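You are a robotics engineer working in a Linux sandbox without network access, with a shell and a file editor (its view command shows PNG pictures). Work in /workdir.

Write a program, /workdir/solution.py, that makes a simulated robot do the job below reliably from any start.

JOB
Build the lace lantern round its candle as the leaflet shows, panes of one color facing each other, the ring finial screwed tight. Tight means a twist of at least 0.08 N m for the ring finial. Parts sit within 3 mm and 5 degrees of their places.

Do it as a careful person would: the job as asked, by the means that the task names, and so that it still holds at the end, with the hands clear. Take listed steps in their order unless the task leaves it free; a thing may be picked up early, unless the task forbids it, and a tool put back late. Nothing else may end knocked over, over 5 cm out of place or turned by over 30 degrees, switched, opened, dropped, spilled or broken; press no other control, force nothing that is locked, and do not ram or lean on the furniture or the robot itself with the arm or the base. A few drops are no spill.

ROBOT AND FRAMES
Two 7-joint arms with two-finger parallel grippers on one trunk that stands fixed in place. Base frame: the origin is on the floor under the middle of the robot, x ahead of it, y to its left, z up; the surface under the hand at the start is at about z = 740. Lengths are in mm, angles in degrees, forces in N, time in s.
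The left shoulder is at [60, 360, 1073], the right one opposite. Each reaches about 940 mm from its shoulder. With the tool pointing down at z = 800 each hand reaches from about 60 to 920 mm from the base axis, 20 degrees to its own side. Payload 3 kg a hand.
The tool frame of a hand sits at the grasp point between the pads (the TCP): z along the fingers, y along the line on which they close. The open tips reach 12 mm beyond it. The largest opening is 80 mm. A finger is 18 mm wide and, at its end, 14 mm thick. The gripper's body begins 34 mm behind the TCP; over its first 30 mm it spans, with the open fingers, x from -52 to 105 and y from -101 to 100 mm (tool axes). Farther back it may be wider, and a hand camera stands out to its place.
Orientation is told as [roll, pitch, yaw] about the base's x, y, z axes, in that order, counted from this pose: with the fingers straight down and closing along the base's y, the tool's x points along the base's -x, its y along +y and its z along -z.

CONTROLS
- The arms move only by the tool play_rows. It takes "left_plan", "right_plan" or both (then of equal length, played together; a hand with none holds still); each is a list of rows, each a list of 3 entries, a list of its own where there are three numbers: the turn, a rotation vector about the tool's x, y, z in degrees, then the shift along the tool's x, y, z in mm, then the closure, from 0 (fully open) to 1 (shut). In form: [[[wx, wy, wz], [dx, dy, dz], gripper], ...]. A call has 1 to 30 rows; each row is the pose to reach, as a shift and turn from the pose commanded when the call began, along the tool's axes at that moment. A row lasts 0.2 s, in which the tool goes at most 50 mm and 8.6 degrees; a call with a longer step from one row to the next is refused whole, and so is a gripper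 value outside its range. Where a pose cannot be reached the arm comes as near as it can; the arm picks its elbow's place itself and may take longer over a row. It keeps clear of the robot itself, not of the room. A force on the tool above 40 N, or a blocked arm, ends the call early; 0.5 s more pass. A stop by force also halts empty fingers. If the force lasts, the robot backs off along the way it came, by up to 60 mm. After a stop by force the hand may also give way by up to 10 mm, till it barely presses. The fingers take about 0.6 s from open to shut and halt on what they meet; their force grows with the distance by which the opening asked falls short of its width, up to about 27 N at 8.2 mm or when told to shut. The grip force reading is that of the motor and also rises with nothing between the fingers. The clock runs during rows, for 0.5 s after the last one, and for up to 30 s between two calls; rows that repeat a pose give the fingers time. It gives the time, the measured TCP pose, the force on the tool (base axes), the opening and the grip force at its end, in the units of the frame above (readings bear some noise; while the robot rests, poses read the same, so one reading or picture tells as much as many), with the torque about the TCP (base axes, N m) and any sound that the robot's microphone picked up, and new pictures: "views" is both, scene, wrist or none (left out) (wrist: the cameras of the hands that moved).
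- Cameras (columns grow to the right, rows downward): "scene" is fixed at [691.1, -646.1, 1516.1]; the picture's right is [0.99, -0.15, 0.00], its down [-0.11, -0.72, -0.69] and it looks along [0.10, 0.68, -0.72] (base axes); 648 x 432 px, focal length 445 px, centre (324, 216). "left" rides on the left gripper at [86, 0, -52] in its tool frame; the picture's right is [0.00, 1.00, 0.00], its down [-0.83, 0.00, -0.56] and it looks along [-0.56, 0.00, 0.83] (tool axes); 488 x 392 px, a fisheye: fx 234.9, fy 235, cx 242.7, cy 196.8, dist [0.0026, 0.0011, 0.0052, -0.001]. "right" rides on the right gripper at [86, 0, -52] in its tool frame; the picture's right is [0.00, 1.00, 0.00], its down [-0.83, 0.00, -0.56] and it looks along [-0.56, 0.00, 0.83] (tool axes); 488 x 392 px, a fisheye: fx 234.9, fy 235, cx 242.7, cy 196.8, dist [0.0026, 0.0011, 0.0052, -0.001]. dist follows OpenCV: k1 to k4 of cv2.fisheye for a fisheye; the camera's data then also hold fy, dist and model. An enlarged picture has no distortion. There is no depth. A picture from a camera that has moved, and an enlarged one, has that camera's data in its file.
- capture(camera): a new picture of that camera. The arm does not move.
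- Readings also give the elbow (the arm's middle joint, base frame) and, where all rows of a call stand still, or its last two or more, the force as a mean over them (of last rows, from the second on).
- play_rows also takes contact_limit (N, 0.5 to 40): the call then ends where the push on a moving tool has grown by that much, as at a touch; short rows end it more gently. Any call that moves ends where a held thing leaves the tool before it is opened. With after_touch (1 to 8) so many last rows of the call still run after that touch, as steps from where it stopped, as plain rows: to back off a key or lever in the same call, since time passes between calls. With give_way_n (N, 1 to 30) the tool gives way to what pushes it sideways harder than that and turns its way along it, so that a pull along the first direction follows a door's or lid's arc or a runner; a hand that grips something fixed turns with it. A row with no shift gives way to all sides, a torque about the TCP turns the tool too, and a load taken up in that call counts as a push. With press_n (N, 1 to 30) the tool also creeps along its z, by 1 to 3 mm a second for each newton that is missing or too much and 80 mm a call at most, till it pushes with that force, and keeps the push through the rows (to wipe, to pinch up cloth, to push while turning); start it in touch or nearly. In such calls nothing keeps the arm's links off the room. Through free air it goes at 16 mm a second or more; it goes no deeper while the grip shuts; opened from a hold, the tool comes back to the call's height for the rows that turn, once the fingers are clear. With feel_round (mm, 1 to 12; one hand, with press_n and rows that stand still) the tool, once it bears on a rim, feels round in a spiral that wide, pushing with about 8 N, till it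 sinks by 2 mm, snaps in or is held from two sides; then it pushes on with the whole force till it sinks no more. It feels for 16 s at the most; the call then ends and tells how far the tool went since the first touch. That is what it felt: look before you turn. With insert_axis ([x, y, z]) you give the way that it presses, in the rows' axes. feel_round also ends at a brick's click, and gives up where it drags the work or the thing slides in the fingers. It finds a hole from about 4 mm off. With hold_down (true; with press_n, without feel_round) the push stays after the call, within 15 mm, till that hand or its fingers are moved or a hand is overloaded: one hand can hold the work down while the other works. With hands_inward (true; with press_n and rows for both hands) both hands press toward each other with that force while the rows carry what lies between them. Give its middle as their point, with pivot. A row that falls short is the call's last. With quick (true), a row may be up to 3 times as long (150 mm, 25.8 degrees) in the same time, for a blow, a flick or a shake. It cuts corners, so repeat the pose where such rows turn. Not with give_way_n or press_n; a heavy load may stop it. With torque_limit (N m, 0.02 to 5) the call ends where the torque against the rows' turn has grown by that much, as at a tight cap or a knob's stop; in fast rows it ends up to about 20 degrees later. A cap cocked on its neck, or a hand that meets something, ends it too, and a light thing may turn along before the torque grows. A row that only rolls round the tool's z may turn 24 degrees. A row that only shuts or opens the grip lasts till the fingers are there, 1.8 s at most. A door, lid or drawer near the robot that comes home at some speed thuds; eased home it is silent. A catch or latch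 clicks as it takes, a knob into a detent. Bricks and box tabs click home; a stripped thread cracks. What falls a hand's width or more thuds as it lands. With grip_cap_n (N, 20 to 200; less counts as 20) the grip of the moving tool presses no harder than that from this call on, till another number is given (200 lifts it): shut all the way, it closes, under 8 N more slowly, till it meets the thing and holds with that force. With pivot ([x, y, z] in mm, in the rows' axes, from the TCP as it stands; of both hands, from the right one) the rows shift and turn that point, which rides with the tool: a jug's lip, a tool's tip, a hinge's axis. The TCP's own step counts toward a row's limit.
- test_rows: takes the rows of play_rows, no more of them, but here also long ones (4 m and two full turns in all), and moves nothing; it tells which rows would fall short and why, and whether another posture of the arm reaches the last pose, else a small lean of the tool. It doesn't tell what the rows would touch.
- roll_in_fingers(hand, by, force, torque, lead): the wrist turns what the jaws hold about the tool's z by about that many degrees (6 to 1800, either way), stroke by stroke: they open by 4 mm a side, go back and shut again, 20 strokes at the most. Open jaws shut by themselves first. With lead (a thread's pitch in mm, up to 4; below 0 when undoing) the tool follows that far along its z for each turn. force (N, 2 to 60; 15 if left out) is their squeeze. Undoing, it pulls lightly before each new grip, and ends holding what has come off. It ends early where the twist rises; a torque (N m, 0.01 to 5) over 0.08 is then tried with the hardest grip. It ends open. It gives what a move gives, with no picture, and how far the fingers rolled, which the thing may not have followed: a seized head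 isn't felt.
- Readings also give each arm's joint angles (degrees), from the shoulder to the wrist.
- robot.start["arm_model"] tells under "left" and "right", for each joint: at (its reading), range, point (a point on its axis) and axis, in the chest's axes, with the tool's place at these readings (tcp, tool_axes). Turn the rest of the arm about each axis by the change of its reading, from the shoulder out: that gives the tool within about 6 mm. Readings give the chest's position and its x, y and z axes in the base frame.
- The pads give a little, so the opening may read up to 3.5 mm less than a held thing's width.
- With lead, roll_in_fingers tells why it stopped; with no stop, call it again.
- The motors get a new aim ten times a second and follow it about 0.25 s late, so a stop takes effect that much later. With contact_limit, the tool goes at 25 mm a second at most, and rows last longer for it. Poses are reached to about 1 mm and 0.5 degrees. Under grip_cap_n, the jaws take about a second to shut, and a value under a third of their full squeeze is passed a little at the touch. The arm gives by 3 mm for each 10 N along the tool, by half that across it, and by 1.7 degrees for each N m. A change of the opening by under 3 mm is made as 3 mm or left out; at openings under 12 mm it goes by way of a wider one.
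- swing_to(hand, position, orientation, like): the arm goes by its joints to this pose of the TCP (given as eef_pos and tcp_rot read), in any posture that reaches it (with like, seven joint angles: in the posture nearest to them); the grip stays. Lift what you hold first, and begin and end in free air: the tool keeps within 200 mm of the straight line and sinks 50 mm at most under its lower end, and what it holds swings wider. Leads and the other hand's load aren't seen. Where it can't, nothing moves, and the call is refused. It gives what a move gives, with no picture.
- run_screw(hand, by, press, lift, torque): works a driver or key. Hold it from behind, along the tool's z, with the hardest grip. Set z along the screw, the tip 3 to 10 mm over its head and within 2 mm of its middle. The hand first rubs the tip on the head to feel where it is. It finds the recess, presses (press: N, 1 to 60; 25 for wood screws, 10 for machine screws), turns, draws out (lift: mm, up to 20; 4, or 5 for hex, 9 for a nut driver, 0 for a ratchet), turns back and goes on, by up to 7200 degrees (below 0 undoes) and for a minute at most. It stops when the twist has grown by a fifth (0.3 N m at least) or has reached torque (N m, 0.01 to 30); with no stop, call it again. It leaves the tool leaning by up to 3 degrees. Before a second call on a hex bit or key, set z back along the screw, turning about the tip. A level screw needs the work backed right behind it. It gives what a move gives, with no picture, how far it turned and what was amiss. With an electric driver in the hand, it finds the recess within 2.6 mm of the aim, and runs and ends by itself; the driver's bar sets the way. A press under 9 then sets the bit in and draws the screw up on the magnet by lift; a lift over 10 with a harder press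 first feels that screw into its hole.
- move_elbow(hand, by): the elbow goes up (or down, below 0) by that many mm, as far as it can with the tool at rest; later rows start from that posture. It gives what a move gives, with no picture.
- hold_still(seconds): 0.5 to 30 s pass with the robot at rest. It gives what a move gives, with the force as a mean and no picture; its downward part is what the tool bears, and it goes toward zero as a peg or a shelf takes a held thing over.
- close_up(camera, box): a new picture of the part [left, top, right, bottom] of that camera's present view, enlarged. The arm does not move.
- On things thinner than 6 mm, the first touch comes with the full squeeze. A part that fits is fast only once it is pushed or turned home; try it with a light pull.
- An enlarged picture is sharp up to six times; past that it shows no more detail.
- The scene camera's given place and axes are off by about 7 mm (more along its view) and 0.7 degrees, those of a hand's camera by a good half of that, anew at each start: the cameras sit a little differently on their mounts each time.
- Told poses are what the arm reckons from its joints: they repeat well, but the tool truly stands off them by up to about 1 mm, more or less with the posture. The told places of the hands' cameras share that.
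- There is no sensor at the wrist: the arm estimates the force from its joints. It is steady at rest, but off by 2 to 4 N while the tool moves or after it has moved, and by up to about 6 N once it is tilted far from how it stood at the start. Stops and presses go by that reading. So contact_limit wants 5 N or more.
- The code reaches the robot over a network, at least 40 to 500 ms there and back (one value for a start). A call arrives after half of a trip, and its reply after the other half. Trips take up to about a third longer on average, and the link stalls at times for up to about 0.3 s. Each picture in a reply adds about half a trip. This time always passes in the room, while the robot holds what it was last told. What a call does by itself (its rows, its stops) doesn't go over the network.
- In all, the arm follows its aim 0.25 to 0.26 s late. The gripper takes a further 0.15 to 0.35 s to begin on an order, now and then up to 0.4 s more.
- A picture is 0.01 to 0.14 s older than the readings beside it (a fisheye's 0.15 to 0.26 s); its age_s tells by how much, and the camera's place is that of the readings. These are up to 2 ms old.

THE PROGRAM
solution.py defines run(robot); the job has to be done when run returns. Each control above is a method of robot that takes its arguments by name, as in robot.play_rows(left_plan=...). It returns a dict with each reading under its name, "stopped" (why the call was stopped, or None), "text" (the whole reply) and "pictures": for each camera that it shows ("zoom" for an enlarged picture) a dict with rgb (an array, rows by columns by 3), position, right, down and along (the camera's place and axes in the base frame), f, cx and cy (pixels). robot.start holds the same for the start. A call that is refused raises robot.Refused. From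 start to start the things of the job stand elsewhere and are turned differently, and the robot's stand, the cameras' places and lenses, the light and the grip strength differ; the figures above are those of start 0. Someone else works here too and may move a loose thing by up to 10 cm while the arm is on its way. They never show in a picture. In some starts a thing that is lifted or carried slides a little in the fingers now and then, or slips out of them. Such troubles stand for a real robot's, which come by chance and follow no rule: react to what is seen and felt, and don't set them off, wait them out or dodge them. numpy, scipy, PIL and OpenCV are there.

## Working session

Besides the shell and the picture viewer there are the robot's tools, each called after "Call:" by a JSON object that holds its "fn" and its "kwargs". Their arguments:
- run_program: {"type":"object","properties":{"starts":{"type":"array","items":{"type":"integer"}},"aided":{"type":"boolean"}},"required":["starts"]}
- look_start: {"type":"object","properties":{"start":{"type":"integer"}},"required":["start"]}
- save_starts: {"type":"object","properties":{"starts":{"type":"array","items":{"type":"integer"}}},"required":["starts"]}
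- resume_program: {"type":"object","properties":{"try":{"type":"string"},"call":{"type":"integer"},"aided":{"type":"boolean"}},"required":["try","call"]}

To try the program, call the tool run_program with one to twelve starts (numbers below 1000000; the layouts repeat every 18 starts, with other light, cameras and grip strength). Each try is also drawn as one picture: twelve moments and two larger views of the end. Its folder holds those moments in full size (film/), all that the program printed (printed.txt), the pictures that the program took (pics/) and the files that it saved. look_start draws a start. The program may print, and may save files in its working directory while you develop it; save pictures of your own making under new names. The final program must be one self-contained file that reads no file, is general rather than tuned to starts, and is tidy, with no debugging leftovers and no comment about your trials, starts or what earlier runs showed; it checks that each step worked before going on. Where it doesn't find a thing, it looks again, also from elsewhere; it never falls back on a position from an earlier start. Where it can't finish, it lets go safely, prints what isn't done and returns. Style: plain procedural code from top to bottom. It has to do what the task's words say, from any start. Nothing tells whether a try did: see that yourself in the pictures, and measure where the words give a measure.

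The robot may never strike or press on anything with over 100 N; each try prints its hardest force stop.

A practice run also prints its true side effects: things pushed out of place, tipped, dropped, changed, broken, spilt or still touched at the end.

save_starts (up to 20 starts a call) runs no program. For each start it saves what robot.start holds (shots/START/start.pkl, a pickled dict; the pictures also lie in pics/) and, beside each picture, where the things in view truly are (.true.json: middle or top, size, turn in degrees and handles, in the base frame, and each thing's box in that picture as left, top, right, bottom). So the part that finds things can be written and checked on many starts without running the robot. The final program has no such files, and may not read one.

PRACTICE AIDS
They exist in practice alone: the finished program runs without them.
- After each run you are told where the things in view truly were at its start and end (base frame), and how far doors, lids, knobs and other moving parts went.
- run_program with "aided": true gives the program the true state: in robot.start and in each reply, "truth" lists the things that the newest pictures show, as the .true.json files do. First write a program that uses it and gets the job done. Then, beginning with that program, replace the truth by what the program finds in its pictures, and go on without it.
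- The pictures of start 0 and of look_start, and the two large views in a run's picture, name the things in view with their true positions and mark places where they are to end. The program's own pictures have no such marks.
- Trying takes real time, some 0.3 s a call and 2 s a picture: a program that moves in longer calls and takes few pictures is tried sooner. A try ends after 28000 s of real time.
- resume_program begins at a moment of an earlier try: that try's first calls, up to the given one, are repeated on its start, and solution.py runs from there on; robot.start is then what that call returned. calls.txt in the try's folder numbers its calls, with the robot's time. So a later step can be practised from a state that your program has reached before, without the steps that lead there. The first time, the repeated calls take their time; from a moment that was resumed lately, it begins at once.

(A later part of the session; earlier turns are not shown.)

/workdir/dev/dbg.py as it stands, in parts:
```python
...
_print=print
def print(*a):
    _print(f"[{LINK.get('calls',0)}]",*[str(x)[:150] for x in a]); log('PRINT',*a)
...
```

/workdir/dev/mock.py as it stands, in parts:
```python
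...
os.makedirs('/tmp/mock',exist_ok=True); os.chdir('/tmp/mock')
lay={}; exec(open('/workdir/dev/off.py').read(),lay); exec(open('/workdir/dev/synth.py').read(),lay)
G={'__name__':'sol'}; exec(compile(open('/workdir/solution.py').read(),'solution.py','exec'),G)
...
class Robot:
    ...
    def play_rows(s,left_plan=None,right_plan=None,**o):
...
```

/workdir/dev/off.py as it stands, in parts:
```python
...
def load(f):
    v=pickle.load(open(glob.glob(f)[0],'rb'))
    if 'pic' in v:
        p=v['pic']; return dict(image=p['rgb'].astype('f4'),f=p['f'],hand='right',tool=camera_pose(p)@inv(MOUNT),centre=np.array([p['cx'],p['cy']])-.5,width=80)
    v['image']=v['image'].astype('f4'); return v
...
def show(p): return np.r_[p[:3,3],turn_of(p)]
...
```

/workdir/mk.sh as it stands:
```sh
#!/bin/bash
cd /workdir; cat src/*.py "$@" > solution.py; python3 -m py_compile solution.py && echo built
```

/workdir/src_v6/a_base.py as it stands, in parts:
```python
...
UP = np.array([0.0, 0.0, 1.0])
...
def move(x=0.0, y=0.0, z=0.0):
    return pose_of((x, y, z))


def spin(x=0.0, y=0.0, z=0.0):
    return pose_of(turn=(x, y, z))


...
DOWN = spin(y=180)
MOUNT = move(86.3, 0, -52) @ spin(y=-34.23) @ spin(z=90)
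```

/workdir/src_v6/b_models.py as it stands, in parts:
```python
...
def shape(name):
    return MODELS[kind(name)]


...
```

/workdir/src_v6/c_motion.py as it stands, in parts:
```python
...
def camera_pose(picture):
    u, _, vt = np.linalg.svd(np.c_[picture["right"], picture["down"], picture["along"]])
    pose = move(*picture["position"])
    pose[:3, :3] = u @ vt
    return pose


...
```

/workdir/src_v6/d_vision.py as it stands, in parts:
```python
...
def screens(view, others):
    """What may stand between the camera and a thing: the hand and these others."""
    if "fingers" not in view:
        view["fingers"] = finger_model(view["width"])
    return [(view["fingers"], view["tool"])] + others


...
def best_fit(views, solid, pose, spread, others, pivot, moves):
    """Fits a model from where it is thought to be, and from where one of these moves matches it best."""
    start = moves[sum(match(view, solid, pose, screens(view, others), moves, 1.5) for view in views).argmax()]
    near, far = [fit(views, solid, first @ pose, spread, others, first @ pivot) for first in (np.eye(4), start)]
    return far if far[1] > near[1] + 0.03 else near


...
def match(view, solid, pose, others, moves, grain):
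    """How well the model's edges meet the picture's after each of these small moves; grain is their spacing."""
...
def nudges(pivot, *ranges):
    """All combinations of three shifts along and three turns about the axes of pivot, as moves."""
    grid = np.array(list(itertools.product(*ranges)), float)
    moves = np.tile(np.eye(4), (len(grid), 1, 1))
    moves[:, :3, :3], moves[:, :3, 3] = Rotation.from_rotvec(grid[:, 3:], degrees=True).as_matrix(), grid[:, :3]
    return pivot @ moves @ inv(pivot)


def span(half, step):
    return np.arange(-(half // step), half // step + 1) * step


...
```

View /workdir/runs/044_start101/film.png

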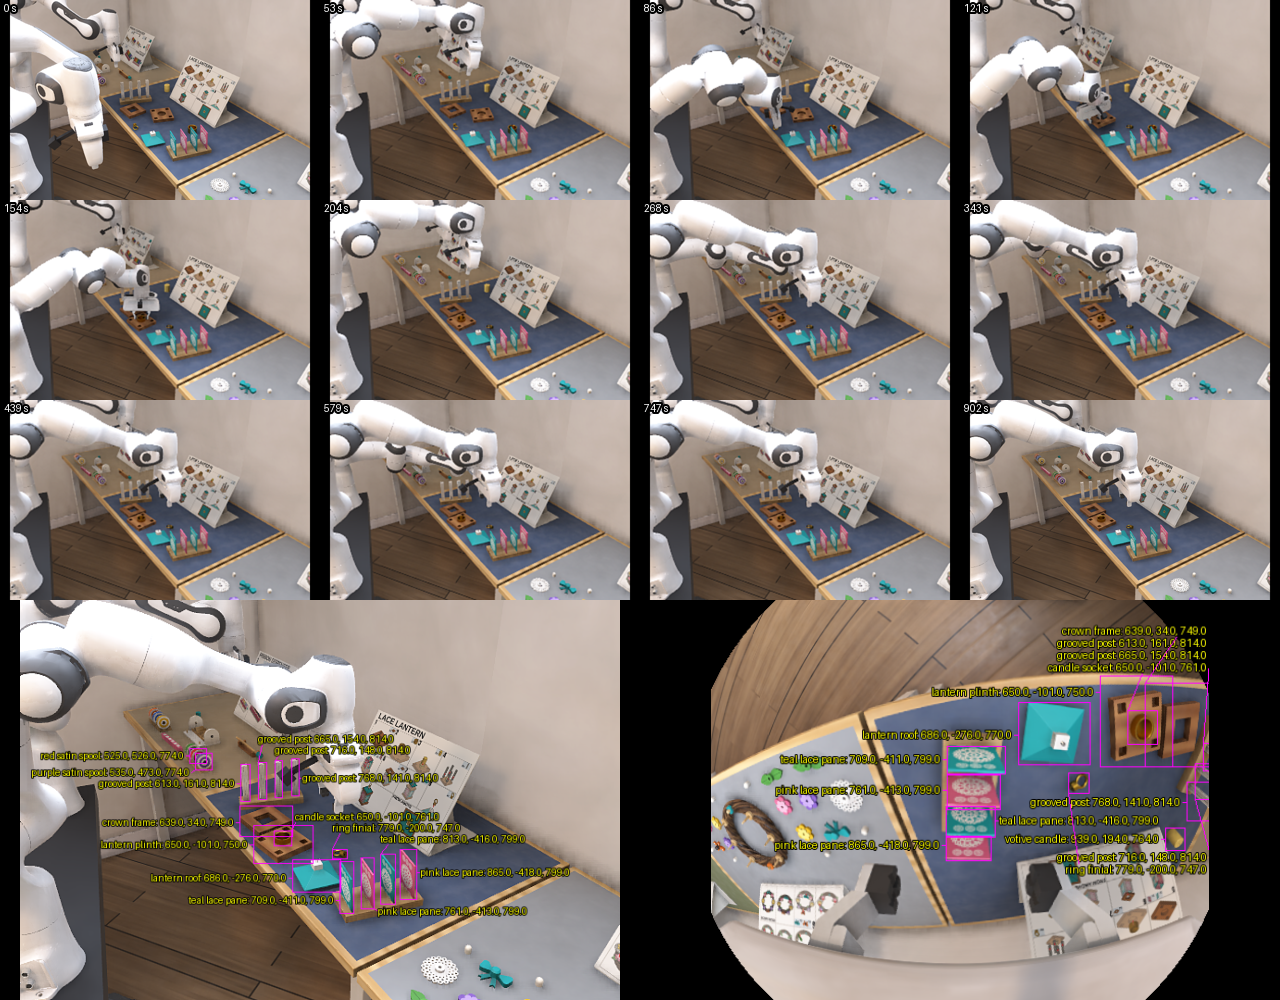

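View /workdir/runs/044_start100/film.png

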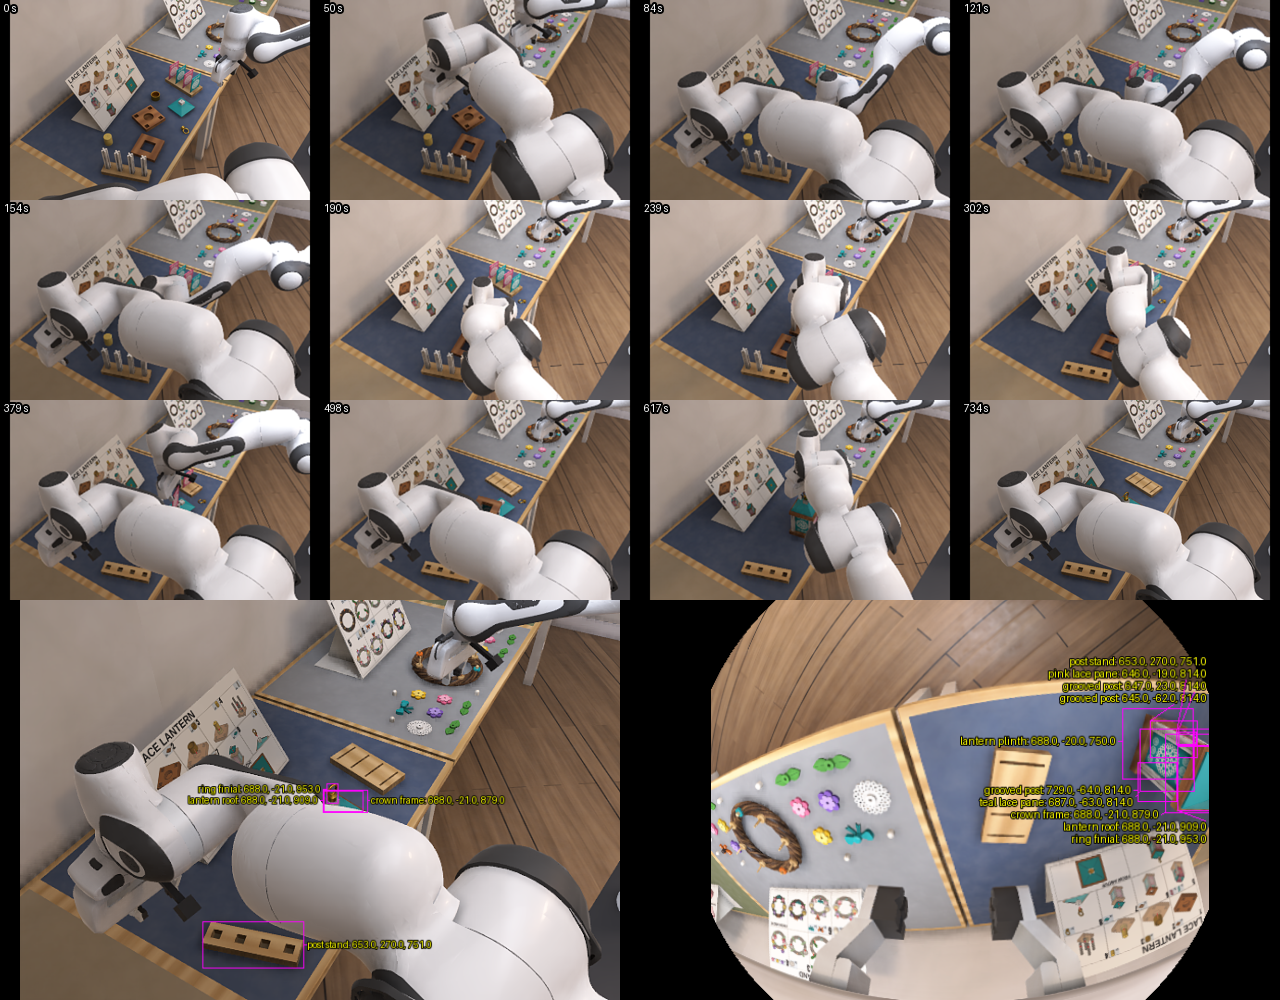

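```bash
cd /workdir; ls runs/044_start101/pics | grep png | sed -n 28,62p | tr '\n' ' '; echo; sed -n 60,92p runs/044_start101/calls.txt | tr '\n' ';' | cut -c1-900; echo; cat dev/mont.py; ls runs/044_start100/pics | grep png | tail -75 | head -30 | tr '\n' ' '
```

```text
057_zoom.png 059_zoom.png 067_zoom.png 073_zoom.png 075_zoom.png 077_zoom.png 085_zoom.png 087_zoom.png 095_zoom.png 101_zoom.png 103_zoom.png 114_zoom.png 115_zoom.png 116_zoom.png 117_zoom.png 118_zoom.png 119_zoom.png 120_zoom.png 121_zoom.png 122_zoom.png 123_zoom.png 124_zoom.png 125_zoom.png 126_zoom.png 127_zoom.png 128_zoom.png 131_zoom.png 132_zoom.png 133_zoom.png 137_zoom.png 138_zoom.png 139_zoom.png 143_zoom.png 145_zoom.png 147_zoom.png 
60 132.7 s play_rows;61 132.8 s close_up;62 134.4 s play_rows;63 134.5 s close_up;64 135.5 s play_rows;65 137.5 s play_rows;66 139.4 s play_rows;67 141.1 s play_rows;68 145.5 s play_rows;69 145.7 s close_up;70 147.5 s play_rows;71 147.7 s close_up;72 148.9 s play_rows;73 149.7 s play_rows;74 152.1 s play_rows;75 153.5 s play_rows;76 154.8 s play_rows;77 156.4 s play_rows;78 156.5 s close_up;79 171.9 s play_rows;80 178.6 s play_rows;81 182.2 s play_rows;82 182.3 s close_up;83 183.9 s play_rows;84 184.0 s close_up;85 185.0 s play_rows;86 187.0 s play_rows;87 188.7 s play_rows;88 189.9 s play_rows;89 191.9 s play_rows;90 198.5 s play_rows;91 201.8 s play_rows;92 204.0 s play_rows;

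import sys,pickle,cv2,numpy as np
def mont(ims,cols,out,scale=1):
    h=max(i.shape[0] for i in ims); w=max(i.shape[1] for i in ims)
    rows=(len(ims)+cols-1)//cols
    M=np.zeros((rows*h,cols*w,3),np.uint8)
    for k,i in enumerate(ims): M[k//cols*h:k//cols*h+i.shape[0],k%cols*w:k%cols*w+i.shape[1]]=i
    if scale!=1: M=cv2.resize(M,None,fx=scale,fy=scale,interpolation=cv2.INTER_AREA)
    cv2.imwrite(out,M)
if __name__=='__main__':
    cols=int(sys.argv[1]); ims=[]
    for f in sys.argv[2:]:
        if f.endswith('pkl'):
            d=pickle.load(open(f,'rb')); im=(d['pic']['rgb'] if 'pic' in d else d['image'])[:,:,::-1].copy()
        else: im=cv2.imread(f)
        cv2.putText(im,'/'.join(f.split('/')[-2:])[:-4],(4,14),0,.45,(0,255,255),1); ims.append(im)
    mont(ims,cols,'/workdir/pics/m.png',min(1,1600/(cols*ims[0].shape[1])))
166_zoom.png 173_zoom.png 175_zoom.png 176_zoom.png 178_zoom.png 179_zoom.png 186_zoom.png 189_zoom.png 191_zoom.png 197_zoom.png 200_zoom.png 201_zoom.png 208_zoom.png 213_zoom.png 215_zoom.png 221_zoom.png 224_zoom.png 231_zoom.png 233_zoom.png 236_zoom.png 243_zoom.png 245_zoom.png 247_zoom.png 255_zoom.png 257_zoom.png 259_zoom.png 266_zoom.png 268_zoom.png 270_zoom.png 278_zoom.png 
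```

```bash
cd /workdir; ls runs/044_start101/pics | grep png | head -40 | tr '\n' ' '; cd runs/044_start101/pics; python3 /workdir/dev/mont.py 3 101_zoom.png 103_zoom.png $(ls *zoom.png | grep -A0 -E '^(15[0-9]|16[0-9])' | head -4); cat 103_zoom.json | cut -c1-600
```

```text
000_left.png 000_right.png 000_scene.png 001_zoom.png 002_zoom.png 003_zoom.png 004_zoom.png 008_zoom.png 009_zoom.png 010_zoom.png 011_zoom.png 013_zoom.png 014_zoom.png 016_zoom.png 017_zoom.png 018_zoom.png 019_zoom.png 024_zoom.png 025_zoom.png 026_zoom.png 030_zoom.png 031_zoom.png 032_zoom.png 036_zoom.png 038_zoom.png 049_zoom.png 055_zoom.png 057_zoom.png 059_zoom.png 067_zoom.png 073_zoom.png 075_zoom.png 077_zoom.png 085_zoom.png 087_zoom.png 095_zoom.png 101_zoom.png 103_zoom.png 114_zoom.png 115_zoom.png {"position": [960.6, 219.5, 904.3], "right": [-0.4863, -0.8493, 0.2054], "down": [-0.8726, 0.4595, -0.1657], "along": [0.0463, -0.2599, -0.9645], "f": 895.6, "cx": 278.1, "cy": -74.6, "age_s": 0.218}
```

View /workdir/pics/m.png

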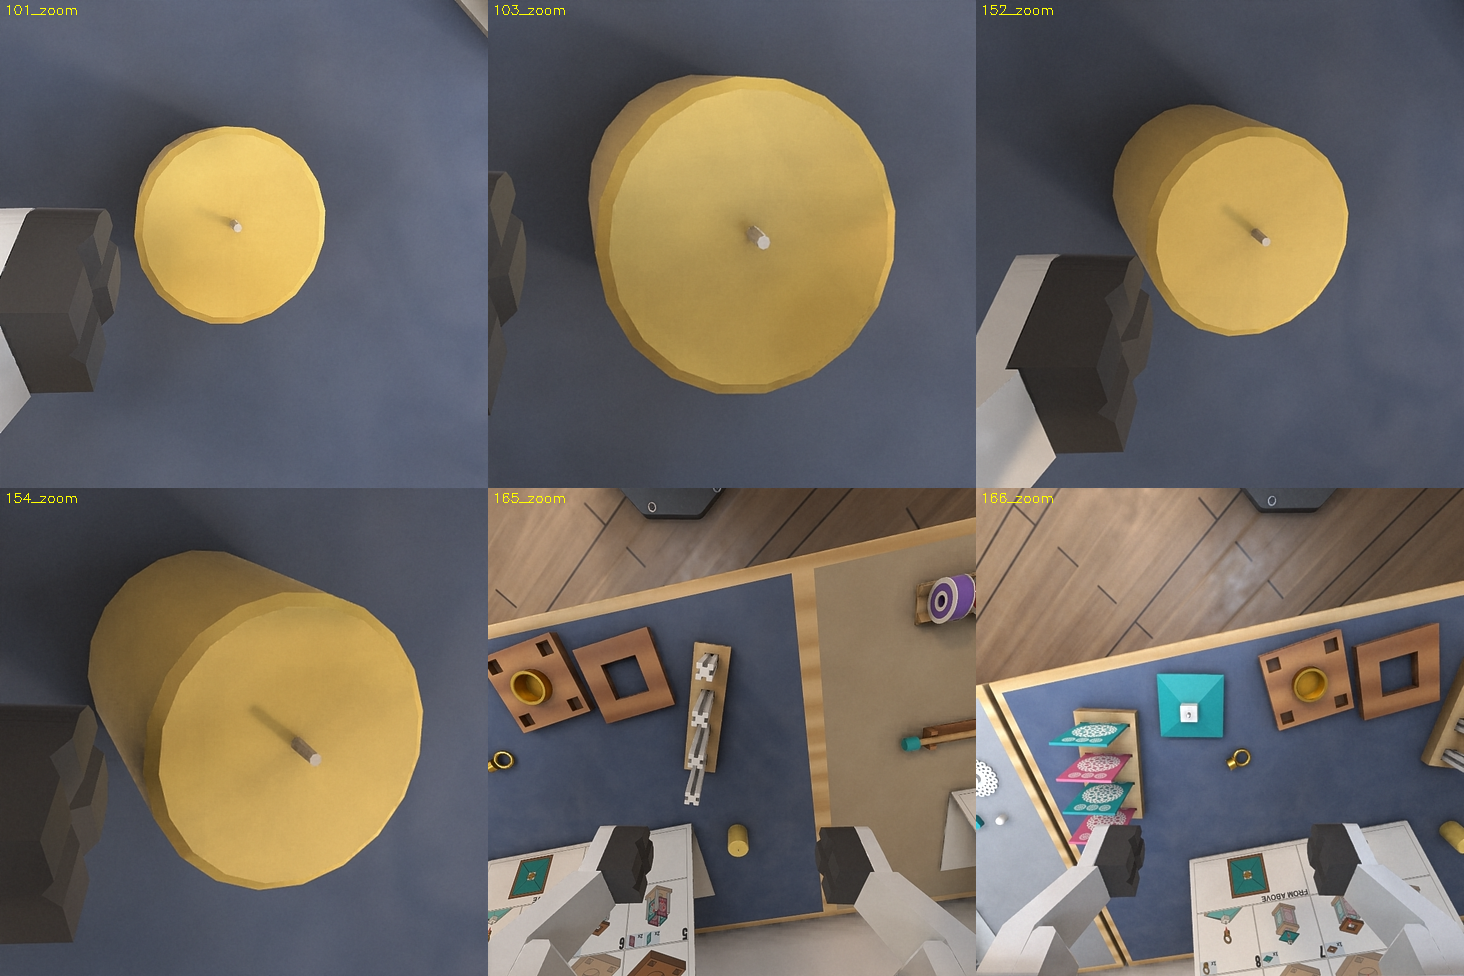

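```bash
cd /workdir; for d in runs/*_start11 runs/*_start29 runs/*_start47; do [ -f $d/log.txt ] && { echo $d; grep -A14 "== park candle" $d/log.txt | grep -E "jaws|took|feel|held|TROUBLE" | head -6 | cut -c1-170; }; done; cat > dev/x4.py <<'E'
def run(robot):
    s=robot.start
    for k in ('t','left_eef_pos','left_tcp_rot','left_gripper_width','left_grasp_force','left_contact_force'): _print(k,s[k])
    r=robot.play_rows(left_plan=[[[0,0,0],[0,0,0],1.0]]*3,views='wrist')
    for k in ('t','left_eef_pos','left_tcp_rot','left_gripper_width','left_grasp_force','left_contact_force'): _print(k,r[k])
    _print([t for t in r.get('truth',[]) if 'votive' in t['name']])
    R=Rotation.from_euler("xyz", r["left_tcp_rot"], degrees=True).as_matrix()@DOWN[:3,:3]
    up=UP@R
    for h in (4,8,20):
        r=robot.play_rows(left_plan=[[[0,0,0],(up*h).tolist(),1.0]]*3,views='wrist')
        _print(h,r['left_gripper_width'],r['left_contact_force'],r['stopped'],[(t['centre'],t['tilt']) for t in r.get('truth',[]) if 'votive' in t['name']])
E
./mk.sh dev/dbg.py dev/x4.py
```

```text
runs/028_start11
runs/029_start11
[82 178s]   TROUBLE in go the left hand was stopped on its way: stopped in row 4 (left hand): the arm was blocked (forearm on something outside); the commanded pose is no
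[82 178s]   TROUBLE in take the left hand was stopped on its way: stopped in row 4 (left hand): the arm was blocked (forearm on something outside); the commanded pose is 
[82 178s]   TROUBLE in park the left hand was stopped on its way: stopped in row 4 (left hand): the arm was blocked (forearm on something outside); the commanded pose is 
[82 178s]   TROUBLE in fit_part the left hand was stopped on its way: stopped in row 4 (left hand): the arm was blocked (forearm on something outside); the commanded pose
[82 178s]   TROUBLE in build the left hand was stopped on its way: stopped in row 4 (left hand): the arm was blocked (forearm on something outside); the commanded pose is
runs/033_start47
[84 179s]   feel left 1.1 F [1.1, -2.2, -0.7]
[85 180s]   jaws left 0 -> 37.4
[87 183s]   took candle left lean 46 spare 17
[89 185s]   held candle 0.9 change [-2.8  0.4  1.  -1.1  0.8 -2.3] err [ 0.6 -2.  -3.9] yaw -4.9 tilt 2.5/4
[91 188s]   feel left 0.8 F [0.4, -1.0, -2.9]
[92 190s]   jaws left 50.6 -> 50.2
built
```

Call:
{"fn": "resume_program", "kwargs": {"try": "044_start101", "call": 87, "aided": true}}

```text
start 101: the program ran to its end; ended at 194 s after 4 calls; force stops 0; side effects: ln candle is still touched; picture: runs/045_start101/film.png
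truly, at the start (base frame, mm): lantern plinth middle [781.0, -76.0, 750.0], turned -99.0 degrees; candle socket middle [877.0, -278.0, 755.0], turned -97.0 degrees; votive candle middle [931.0, 212.0, 764.0], turned -78.0 degrees; grooved post middle [768.0, 141.0, 814.0], turned -98.0 degrees; grooved post middle [716.0, 148.0, 814.0], turned -98.0 degrees; grooved post middle [665.0, 154.0, 814.0], turned -98.0 degrees; grooved post middle [613.0, 161.0, 814.0], turned -98.0 degrees; pink lace pane middle [761.0, -413.0, 799.0], turned -93.0 degrees; teal lace pane middle [709.0, -411.0, 799.0], turned -93.0 degrees; teal lace pane middle [813.0, -416.0, 799.0], turned -93.0 degrees; pink lace pane middle [865.0, -418.0, 799.0], turned -93.0 degrees; crown frame middle [639.0, 34.0, 749.0], turned -74.0 degrees; lantern roof middle [656.0, -276.0, 770.0], turned 179.0 degrees; ring finial middle [605.0, -138.0, 747.0], turned -5.0 degrees; post stand middle [690.0, 151.0, 751.0], turned -8.0 degrees; purple satin spool middle [535.0, 473.0, 774.0], turned 11.0 degrees
truly, at the end (base frame, mm): lantern plinth middle [650.0, -101.0, 750.0], turned -72.0 degrees; candle socket middle [650.0, -101.0, 761.0], turned -169.0 degrees; votive candle middle [931.0, 211.0, 795.0], turned -79.0 degrees; grooved post middle [768.0, 141.0, 814.0], turned -98.0 degrees; grooved post middle [716.0, 148.0, 814.0], turned -98.0 degrees; grooved post middle [665.0, 154.0, 814.0], turned -98.0 degrees; grooved post middle [613.0, 161.0, 814.0], turned -98.0 degrees; pink lace pane middle [761.0, -413.0, 799.0], turned -93.0 degrees; teal lace pane middle [709.0, -411.0, 799.0], turned -93.0 degrees; teal lace pane middle [813.0, -416.0, 799.0], turned -93.0 degrees; pink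 lace pane middle [865.0, -418.0, 799.0], turned -93.0 degrees; crown frame middle [639.0, 34.0, 749.0], turned -74.0 degrees; lantern roof middle [686.0, -276.0, 770.0], turned 179.0 degrees; ring finial middle [779.0, -200.0, 747.0], turned -152.0 degrees; post stand middle [690.0, 151.0, 751.0], turned -8.0 degrees; lace lantern leaflet middle [1049.0, -69.0, 873.0], turned -77.0 degrees
t 188.7
left_eef_pos [928.5, 215.3, 784.5]
left_tcp_rot [16.0, 42.8, 160.4]
left_gripper_width 38.1
left_grasp_force 20.6
left_contact_force [2.4, 2.2, 2.5]
t 189.9
left_eef_pos [928.5, 215.1, 784.5]
left_tcp_rot [16.0, 42.8, 160.4]
left_gripper_width 38.1
left_grasp_force 21.2
left_contact_force [2.4, 1.9, 2.6]
[{'name': 'votive candle', 'centre': [931.0, 211.0, 764.0], 'size': [37.0, 37.0, 48.0], 'yaw': -79.0, 'tilt': 2, 'foot_top_z': [740.0, 789.0]}]
4 37.8 [2.2, 1.2, -0.8] None [([930.0, 210.0, 767.0], 3)]
8 37.8 [1.0, 0.9, -0.3] None [([931.0, 211.0, 775.0], 3)]
20 37.8 [2.1, 1.0, -0.1] None [([931.0, 211.0, 795.0], 3)]
```

```bash
cd /workdir/runs/044_start110; awk '{printf "%s:%s ", $1, substr($4,1,1)}' calls.txt | tr ' ' '\n' | tail -175 | tr '\n' ' '; echo; python3 - <<'E'
import glob,json,os
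for f in sorted(glob.glob('pics/*_zoom.json'))[-62:]:
    d=json.load(open(f)); print(os.path.basename(f)[:3],[round(x) for x in d['position']],round(d['f']),end=' | ')
E
```

```text
392:c 393:c 394:p 395:p 396:c 397:c 398:c 399:p 400:p 401:c 402:p 403:c 404:p 405:c 406:p 407:c 408:p 409:p 410:p 411:c 412:c 413:c 414:p 415:p 416:c 417:c 418:c 419:p 420:p 421:c 422:c 423:c 424:p 425:p 426:c 427:p 428:c 429:p 430:p 431:p 432:p 433:c 434:p 435:p 436:c 437:p 438:p 439:p 440:p 441:p 442:p 443:c 444:p 445:p 446:p 447:p 448:p 449:p 450:c 451:p 452:p 453:p 454:p 455:p 456:p 457:c 458:p 459:p 460:p 461:p 462:p 463:p 464:c 465:p 466:p 467:p 468:p 469:p 470:p 471:c 472:p 473:p 474:p 475:p 476:p 477:p 478:c 479:p 480:p 481:p 482:p 483:p 484:p 485:c 486:p 487:p 488:p 489:p 490:p 491:p 492:c 493:p 494:p 495:p 496:p 497:p 498:p 499:c 500:p 501:p 502:p 503:p 504:p 505:p 506:c 507:p 508:p 509:p 510:p 511:p 512:c 513:p 514:c 515:p 516:c 517:p 518:c 519:p 520:c 521:p 522:p 523:p 524:p 525:p 526:c 527:p 528:c 529:p 530:c 531:p 532:c 533:p 534:c 535:p 536:c 537:p 538:p 539:p 540:p 541:p 542:c 543:p 544:c 545:p 546:c 547:p 548:c 549:p 550:c 551:p 552:c 553:p 554:p 555:p 556:p 557:p 558:c 559:p 560:c 561:p 562:p 563:p 564:c 565:p 566:p 
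403 [630, -17, 1035] 512 | 405 [625, -21, 1036] 515 | 407 [625, -23, 1036] 509 | 409 [629, -28, 1038] 504 | 417 [634, -27, 1040] 614 | 420 [631, -29, 1058] 419 | 427 [567, 191, 1189] 290 | 428 [566, -229, 1188] 281 | 429 [566, -229, 1188] 754 | 432 [526, 330, 1188] 290 | 433 [526, -60, 1188] 281 | 434 [526, -60, 1188] 787 | 437 [616, 40, 1190] 290 | 438 [616, -401, 1188] 281 | 439 [616, 40, 1190] 604 | 443 [729, -74, 1060] 413 | 445 [726, -68, 1037] 486 | 447 [726, -69, 1038] 491 | 449 [723, -67, 1039] 487 | 453 [565, 191, 1188] 290 | 454 [566, -230, 1188] 281 | 455 [566, -230, 1188] 754 | 458 [526, 329, 1189] 290 | 459 [528, -60, 1189] 281 | 460 [528, -60, 1189] 817 | 463 [616, 39, 1188] 290 | 464 [614, -400, 1188] 281 | 465 [616, 39, 1188] 619 | 469 [657, -17, 1058] 399 | 471 [658, -17, 1040] 459 | 476 [657, -16, 1043] 555 | 479 [732, -104, 1038] 417 | 486 [732, -104, 1037] 410 | 494 [732, -105, 1036] 409 | 501 [732, -105, 1035] 408 | 508 [732, -104, 1036] 404 | 515 [731, -104, 1035] 408 | 523 [731, -104, 1035] 406 | 530 [732, -105, 1034] 405 | 537 [731, -104, 1034] 403 | 545 [732, -104, 1033] 404 | 552 [732, -105, 1033] 402 | 558 [607, -26, 1032] 401 | 560 [649, -16, 1032] 398 | 562 [692, -27, 1032] 400 | 564 [722, -60, 1032] 401 | 566 [732, -101, 1032] 397 | 572 [574, -56, 1032] 399 | 574 [607, -25, 1032] 402 | 576 [650, -15, 1032] 398 | 578 [692, -27, 1032] 401 | 580 [722, -59, 1032] 400 | 583 [733, -101, 1032] 398 | 589 [574, -56, 1031] 399 | 591 [607, -25, 1031] 399 | 593 [649, -14, 1031] 397 | 595 [692, -26, 1031] 400 | 597 [723, -59, 1031] 400 | 599 [734, -102, 1031] 397 | 605 [574, -55, 1031] 397 | 607 [583, -42, 1031] 398 | 611 [579, -47, 1061] 585 | 
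```

```bash
cd /workdir/runs/044_start110/pics; python3 /workdir/dev/mont.py 4 409_zoom.png 417_zoom.png 420_zoom.png 443_zoom.png 445_zoom.png 449_zoom.png 469_zoom.png 476_zoom.png
```

```text
(no output)
```

View /workdir/pics/m.png

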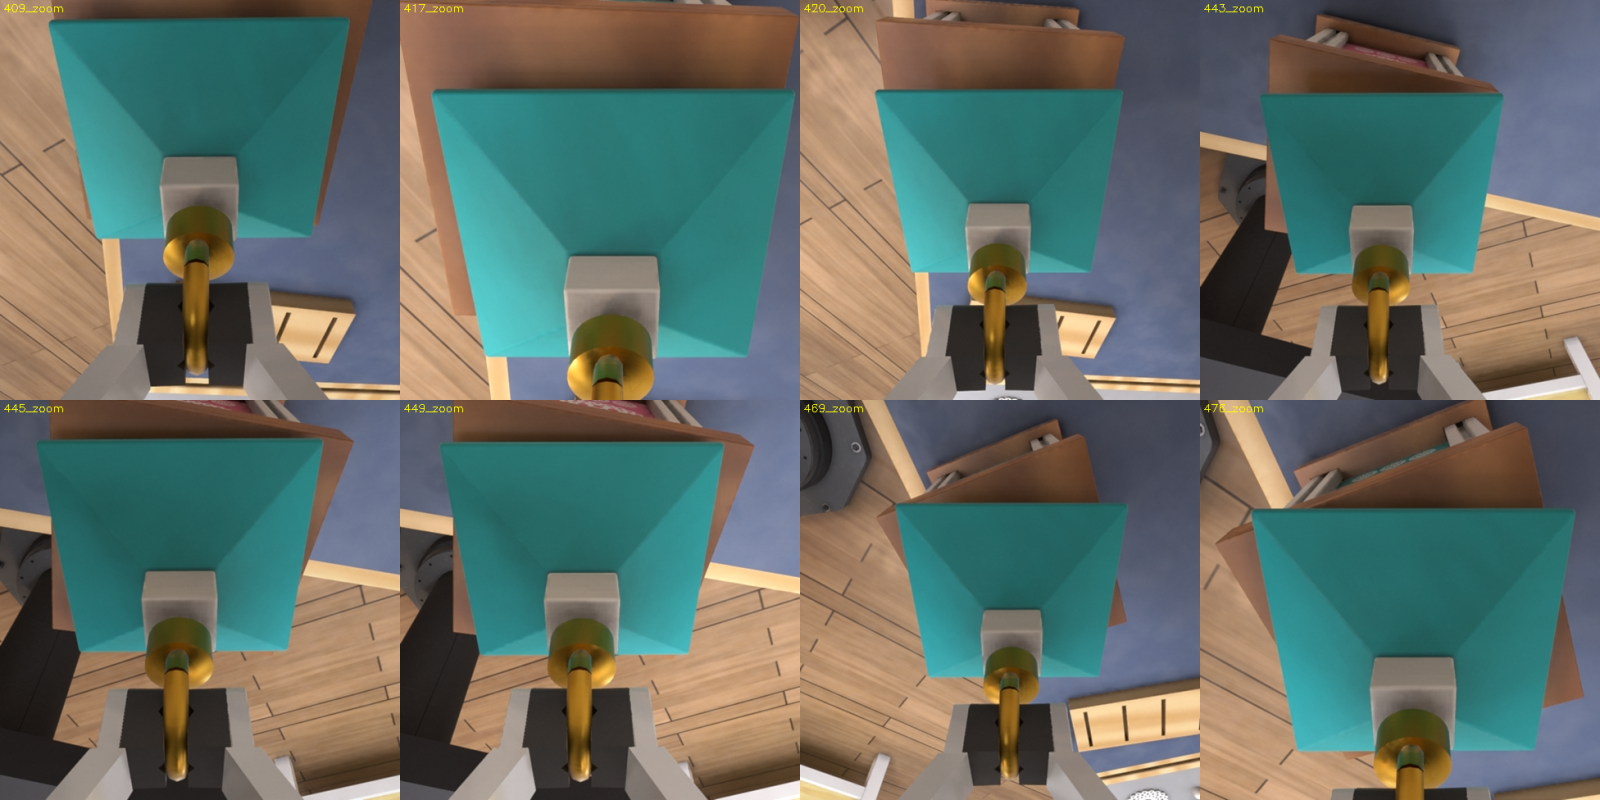

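```bash
cd /workdir/runs/044_start110; python3 - <<'E'
import glob,json,os
for f in sorted(glob.glob('pics/*_zoom.json'))[-76:-56]:
    d=json.load(open(f)); print(os.path.basename(f)[:3],[round(x,1) for x in d['position']],round(d['f']))
E
sed -n 352,396p calls.txt | awk '{printf "%s:%s:%s ", $1,$2, substr($4,1,1)}'
```

```text
348 [598.3, -282.2, 893.5] 418
350 [600.3, -282.1, 871.1] 441
357 [664.0, -184.1, 1018.0] 342
359 [666.1, -185.8, 995.5] 348
366 [664.6, -185.8, 1028.0] 469
368 [892.2, -283.9, 855.3] 778
370 [891.3, -287.7, 831.0] 1099
378 [524.9, 158.8, 1114.0] 1067
380 [510.5, 118.6, 1081.0] 1077
388 [629.4, -16.3, 1054.3] 409
390 [629.4, -16.5, 1036.0] 509
392 [630.0, -17.2, 1033.3] 506
398 [630.6, -17.8, 1028.9] 581
401 [629.8, -18.2, 1055.8] 414
403 [630.3, -16.9, 1035.2] 512
405 [625.3, -20.6, 1036.5] 515
407 [625.3, -22.7, 1036.3] 509
409 [628.7, -27.6, 1038.0] 504
417 [633.7, -27.2, 1039.7] 614
420 [630.6, -29.4, 1057.7] 419
352:551.9:p 353:551.9:c 354:553.2:p 355:554.0:p 356:556.0:p 357:557.3:p 358:557.4:c 359:558.5:p 360:559.6:p 361:559.7:c 362:561.7:p 363:561.8:c 364:563.0:p 365:563.0:c 366:564.5:p 367:564.5:c 368:565.8:p 369:565.8:c 370:567.1:p 371:567.9:p 372:569.7:p 373:586.9:p 374:588.2:p 375:589.0:p 376:589.1:c 377:590.0:p 378:591.2:p 379:591.2:c 380:593.8:p 381:595.7:p 382:599.1:p 383:600.0:p 384:604.1:s 385:606.3:p 386:606.3:c 387:606.4:c 388:606.5:c 389:609.0:p 390:611.0:p 391:611.0:c 392:611.1:c 393:611.2:c 394:614.5:p 395:617.1:p 396:617.2:c 
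```

```bash
cd /workdir/runs/044_start110/pics; python3 /workdir/dev/mont.py 3 388_zoom.png 390_zoom.png 392_zoom.png 398_zoom.png 401_zoom.png 403_zoom.png; sed -n 344,356p ../calls.txt | awk '{printf "%s:%s:%s ", $1,$2, substr($4,1,1)}'; cat 398_zoom.json
```

```text
344:536.7:p 345:537.9:p 346:539.5:p 347:544.1:p 348:548.5:p 349:548.5:c 350:550.5:p 351:550.6:c 352:551.9:p 353:551.9:c 354:553.2:p 355:554.0:p 356:556.0:p {"position": [630.6, -17.8, 1028.9], "right": [0.978, 0.2086, -0.0105], "down": [0.1801, -0.8168, 0.548], "along": [0.1057, -0.5377, -0.8364], "f": 581.1, "cx": 257.0, "cy": 288.1, "age_s": 0.202}
```

View /workdir/pics/m.png

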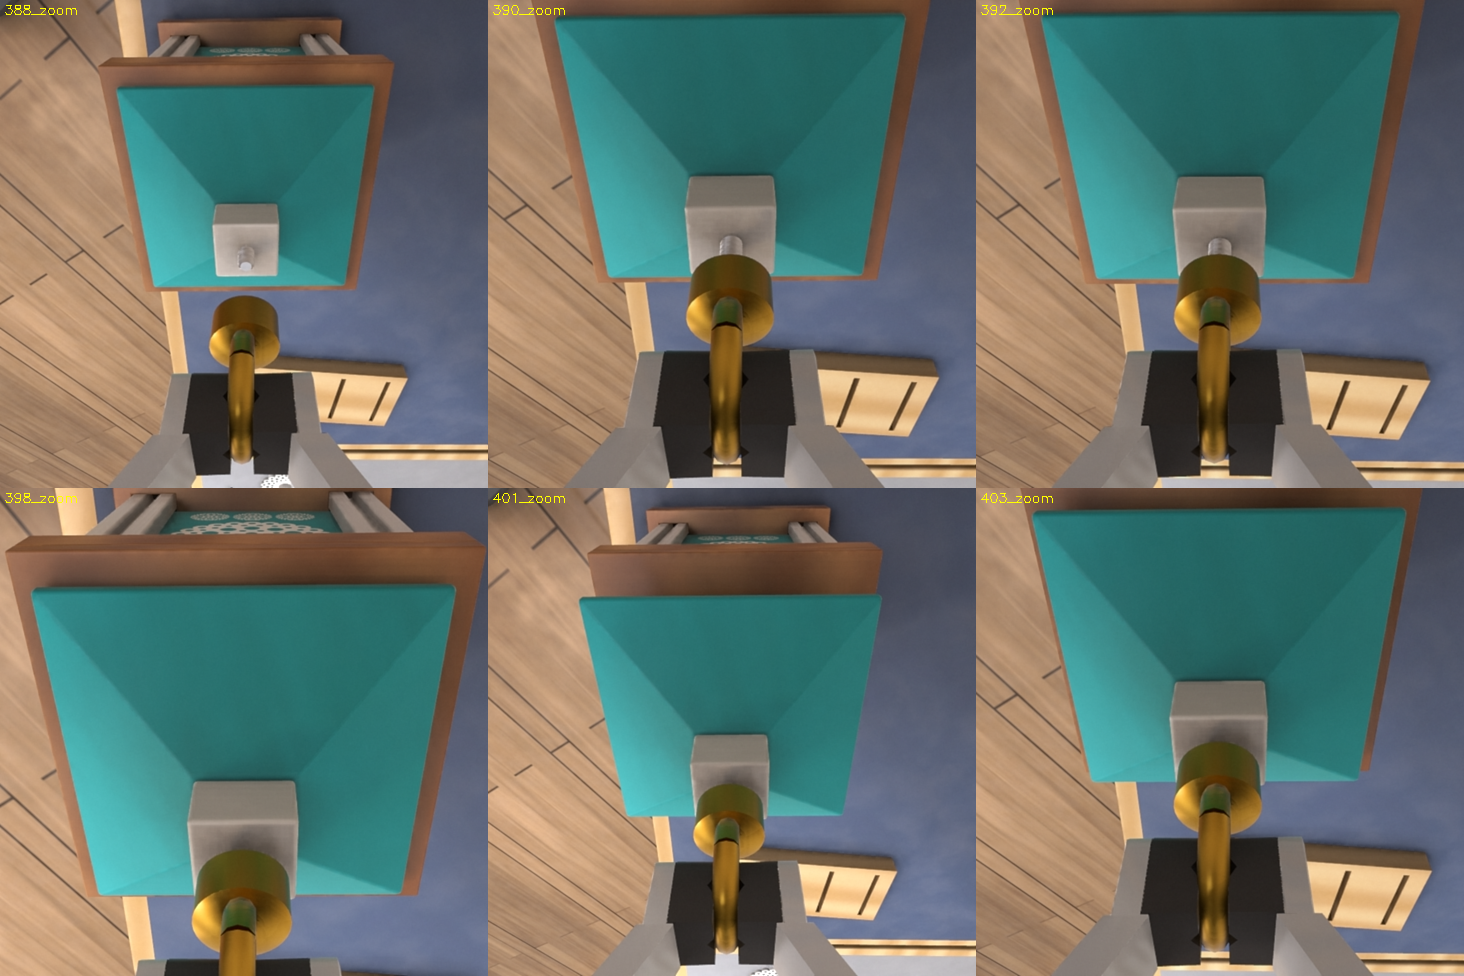

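```bash
cd /workdir; cat > /tmp/lr.py <<'E'
exec(open('/workdir/dev/off.py').read())
import json
def pic(n,run='044_start110',w=5.6):
    d=json.load(open(f'/workdir/runs/{run}/pics/{n:03d}_zoom.json')); im=cv2.imread(f'/workdir/runs/{run}/pics/{n:03d}_zoom.png')[:,:,::-1]
    return dict(image=im.astype('f4'),f=d['f'],hand='right',tool=camera_pose(d)@inv(MOUNT),centre=np.array([d['cx'],d['cy']])-.5,width=w)
p=move(648,-100,879)@spin(z=-78)
v=pic(392); mv=nudges(p,span(9,1.5),span(9,1.5),span(6,2),[0],[0],span(4,2))
p,s=best_fit([v],shape('roof'),p,(5,5,5,1,1,3),[],p,mv); print(show(p),s)
for n in (388,390,392,398,401,403):
    v=pic(n); mv=nudges(p,span(3,1.5),span(3,1.5),np.arange(-3,40,1.),[0],[0],[0])
    q,s=best_fit([v],shape('roof'),p,(2,2,8,1,1,1),[],p,mv); print(n,v['tool'][:3,3],show(inv(p)@q),round(s,2))
v=pic(398); H=np.arange(-1,8.1,.5)
for d in ((0,0),(0,1),(0,-1),(1,0),(0,2),(0,-2)):
    w=match(v,shape('roof'),move(*d)@p,screens(v,[]),np.array([move(z=z) for z in H]),.5); print(d,H[w.argmax()],w.round(2))
E
dev/py /tmp/lr.py; grep -l "" runs/03[3-8]*/log.txt | xargs grep -h "photo.*lifts_roof" | wc -l
```

```text
[ 644.23 -103.94  876.51   -0.12    0.32  -77.55] 0.8626760563380281
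388 [ 647.26 -100.65 1002.16] [-0.16  0.09  0.05  0.01 -0.12  0.05] 0.84
390 [ 647.24 -100.5   983.29] [ 0.84  0.15 -0.63 -0.03  0.1  -0.01] 0.87
392 [ 647.4  -101.33  980.67] [-0.   -0.    0.01 -0.01  0.01 -0.  ] 0.86
398 [ 647.86 -101.42  975.41] [ 0.87  0.23  1.39 -0.18  0.61  0.1 ] 0.9
401 [ 647.12 -101.84 1002.36] [ 1.32 -0.61 27.94 -0.21  0.22  0.  ] 0.88
403 [ 647.59 -100.54  981.74] [ 0.04  0.16  7.6  -0.17  0.41  0.07] 0.92
(0, 0) 2.0 [0.15 0.2  0.25 0.32 0.39 0.43 0.44 0.41 0.36 0.27 0.21 0.2  0.19 0.18 0.17 0.17 0.15 0.14 0.14]
(0, 1) 2.5 [0.12 0.16 0.19 0.22 0.25 0.28 0.34 0.35 0.33 0.29 0.25 0.21 0.18 0.18 0.17 0.15 0.14 0.15 0.16]
(0, -1) 1.0 [0.26 0.3  0.37 0.41 0.44 0.44 0.38 0.32 0.29 0.25 0.2  0.16 0.14 0.12 0.11 0.1  0.09 0.09 0.09]
(1, 0) 2.5 [0.18 0.19 0.22 0.26 0.31 0.34 0.36 0.37 0.36 0.31 0.29 0.27 0.22 0.2  0.16 0.15 0.13 0.12 0.11]
(0, 2) 3.5 [0.1  0.13 0.16 0.2  0.21 0.22 0.21 0.2  0.22 0.22 0.21 0.21 0.22 0.18 0.15 0.12 0.11 0.1  0.1 ]
(0, -2) 0.0 [0.35 0.37 0.38 0.35 0.29 0.25 0.23 0.2  0.18 0.16 0.15 0.12 0.09 0.07 0.04 0.03 0.04 0.05 0.06]
1
```

```bash
cd /workdir; grep -h "STOP play_rows.*changed by as much" runs/043_start85/log.txt | head -1 | cut -c1-400; for f in runs/03[3-8]*/log.txt; do awk '/===== finial/{f=1} f&&/seat 0|seat 1/{s=1} f&&s&&/feel left/{print FILENAME, $0; exit}' $f; done | cut -c1-110 | sed 's#runs/##; s#/log.txt##' | awk '{printf "%s %s %s%s%s | ", $1,$6,$8,$9,$10}'; echo; f=$(grep -l "photo.*lifts_roof" runs/03[3-8]*/log.txt); grep -B4 -A2 "photo.*lifts_roof" $f | cut -c1-260
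```

```text
[54 933s]   STOP play_rows stopped in row 13 (right hand): the force on the tool changed by as much as was asked; the commanded pose now lies on the row's line, as far along as the tool got [] [[-1.0, 0.1, -2.2], [0.2, -0.3, 0.5]]
033_start37 3.4 [0.4,-0.2,6.0] | 033_start39 1.3 [1.6,-0.2,3.0] | 033_start40 2.5 [-1.5,0.2,4.3] | 033_start43 0.9 [-1.0,0.1,1.7] | 033_start44 3.4 [-0.7,-1.6,8.6] | 033_start45 3.7 [0.7,-1.3,6.7] | 033_start46 1.6 [-1.7,-0.4,3.6] | 033_start47 1.5 [0.9,0.1,2.4] | 033_start51 0.4 [0.2,-1.6,2.6] | 033_start53 1.7 [0.1,-0.2,3.0] | 038_start72 0.7 [-0.1,2.0,3.5] | 038_start74 0.8 [-1.4,-1.0,2.9] | 038_start76 2.1 [-1.9,-0.6,0.4] | 
[810 1284s]   held finial 0.99 change [-0.9 -0.   1.  -0.2  0.4 -0.5] err [ 0.1  1.2 -2.3] yaw 0.5 tilt 0.6/1
[810 1284s]   lantern 0.86 [647.97 -99.79 737.89] 102.1 err [-0.   0.2 -2.1] yaw 0.1 tilt 0.0/0
[810 1284s]   seat 0.9 [-0.1 -0.  -0.1 -0.  -0.  -0. ] part off [ 0.3 -0.2 14.1 -0.3 -0.6  0.5]
[813 1288s]   feel left 2.1 F [-1.9, -0.6, 0.4]
[815 1290s]  photo 359 lifts_roof l f 593 track [ 0.3 -0.6 -0.3 -0.1  0.1  0. ]
[816 1292s]   feel left 2.2 F [-0.5, 0.3, 0.6]
[818 1294s]  photo 360 see_turned l f 378 track [ 0.6  0.5 -1.9 -0.1  0.   0.1]
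```

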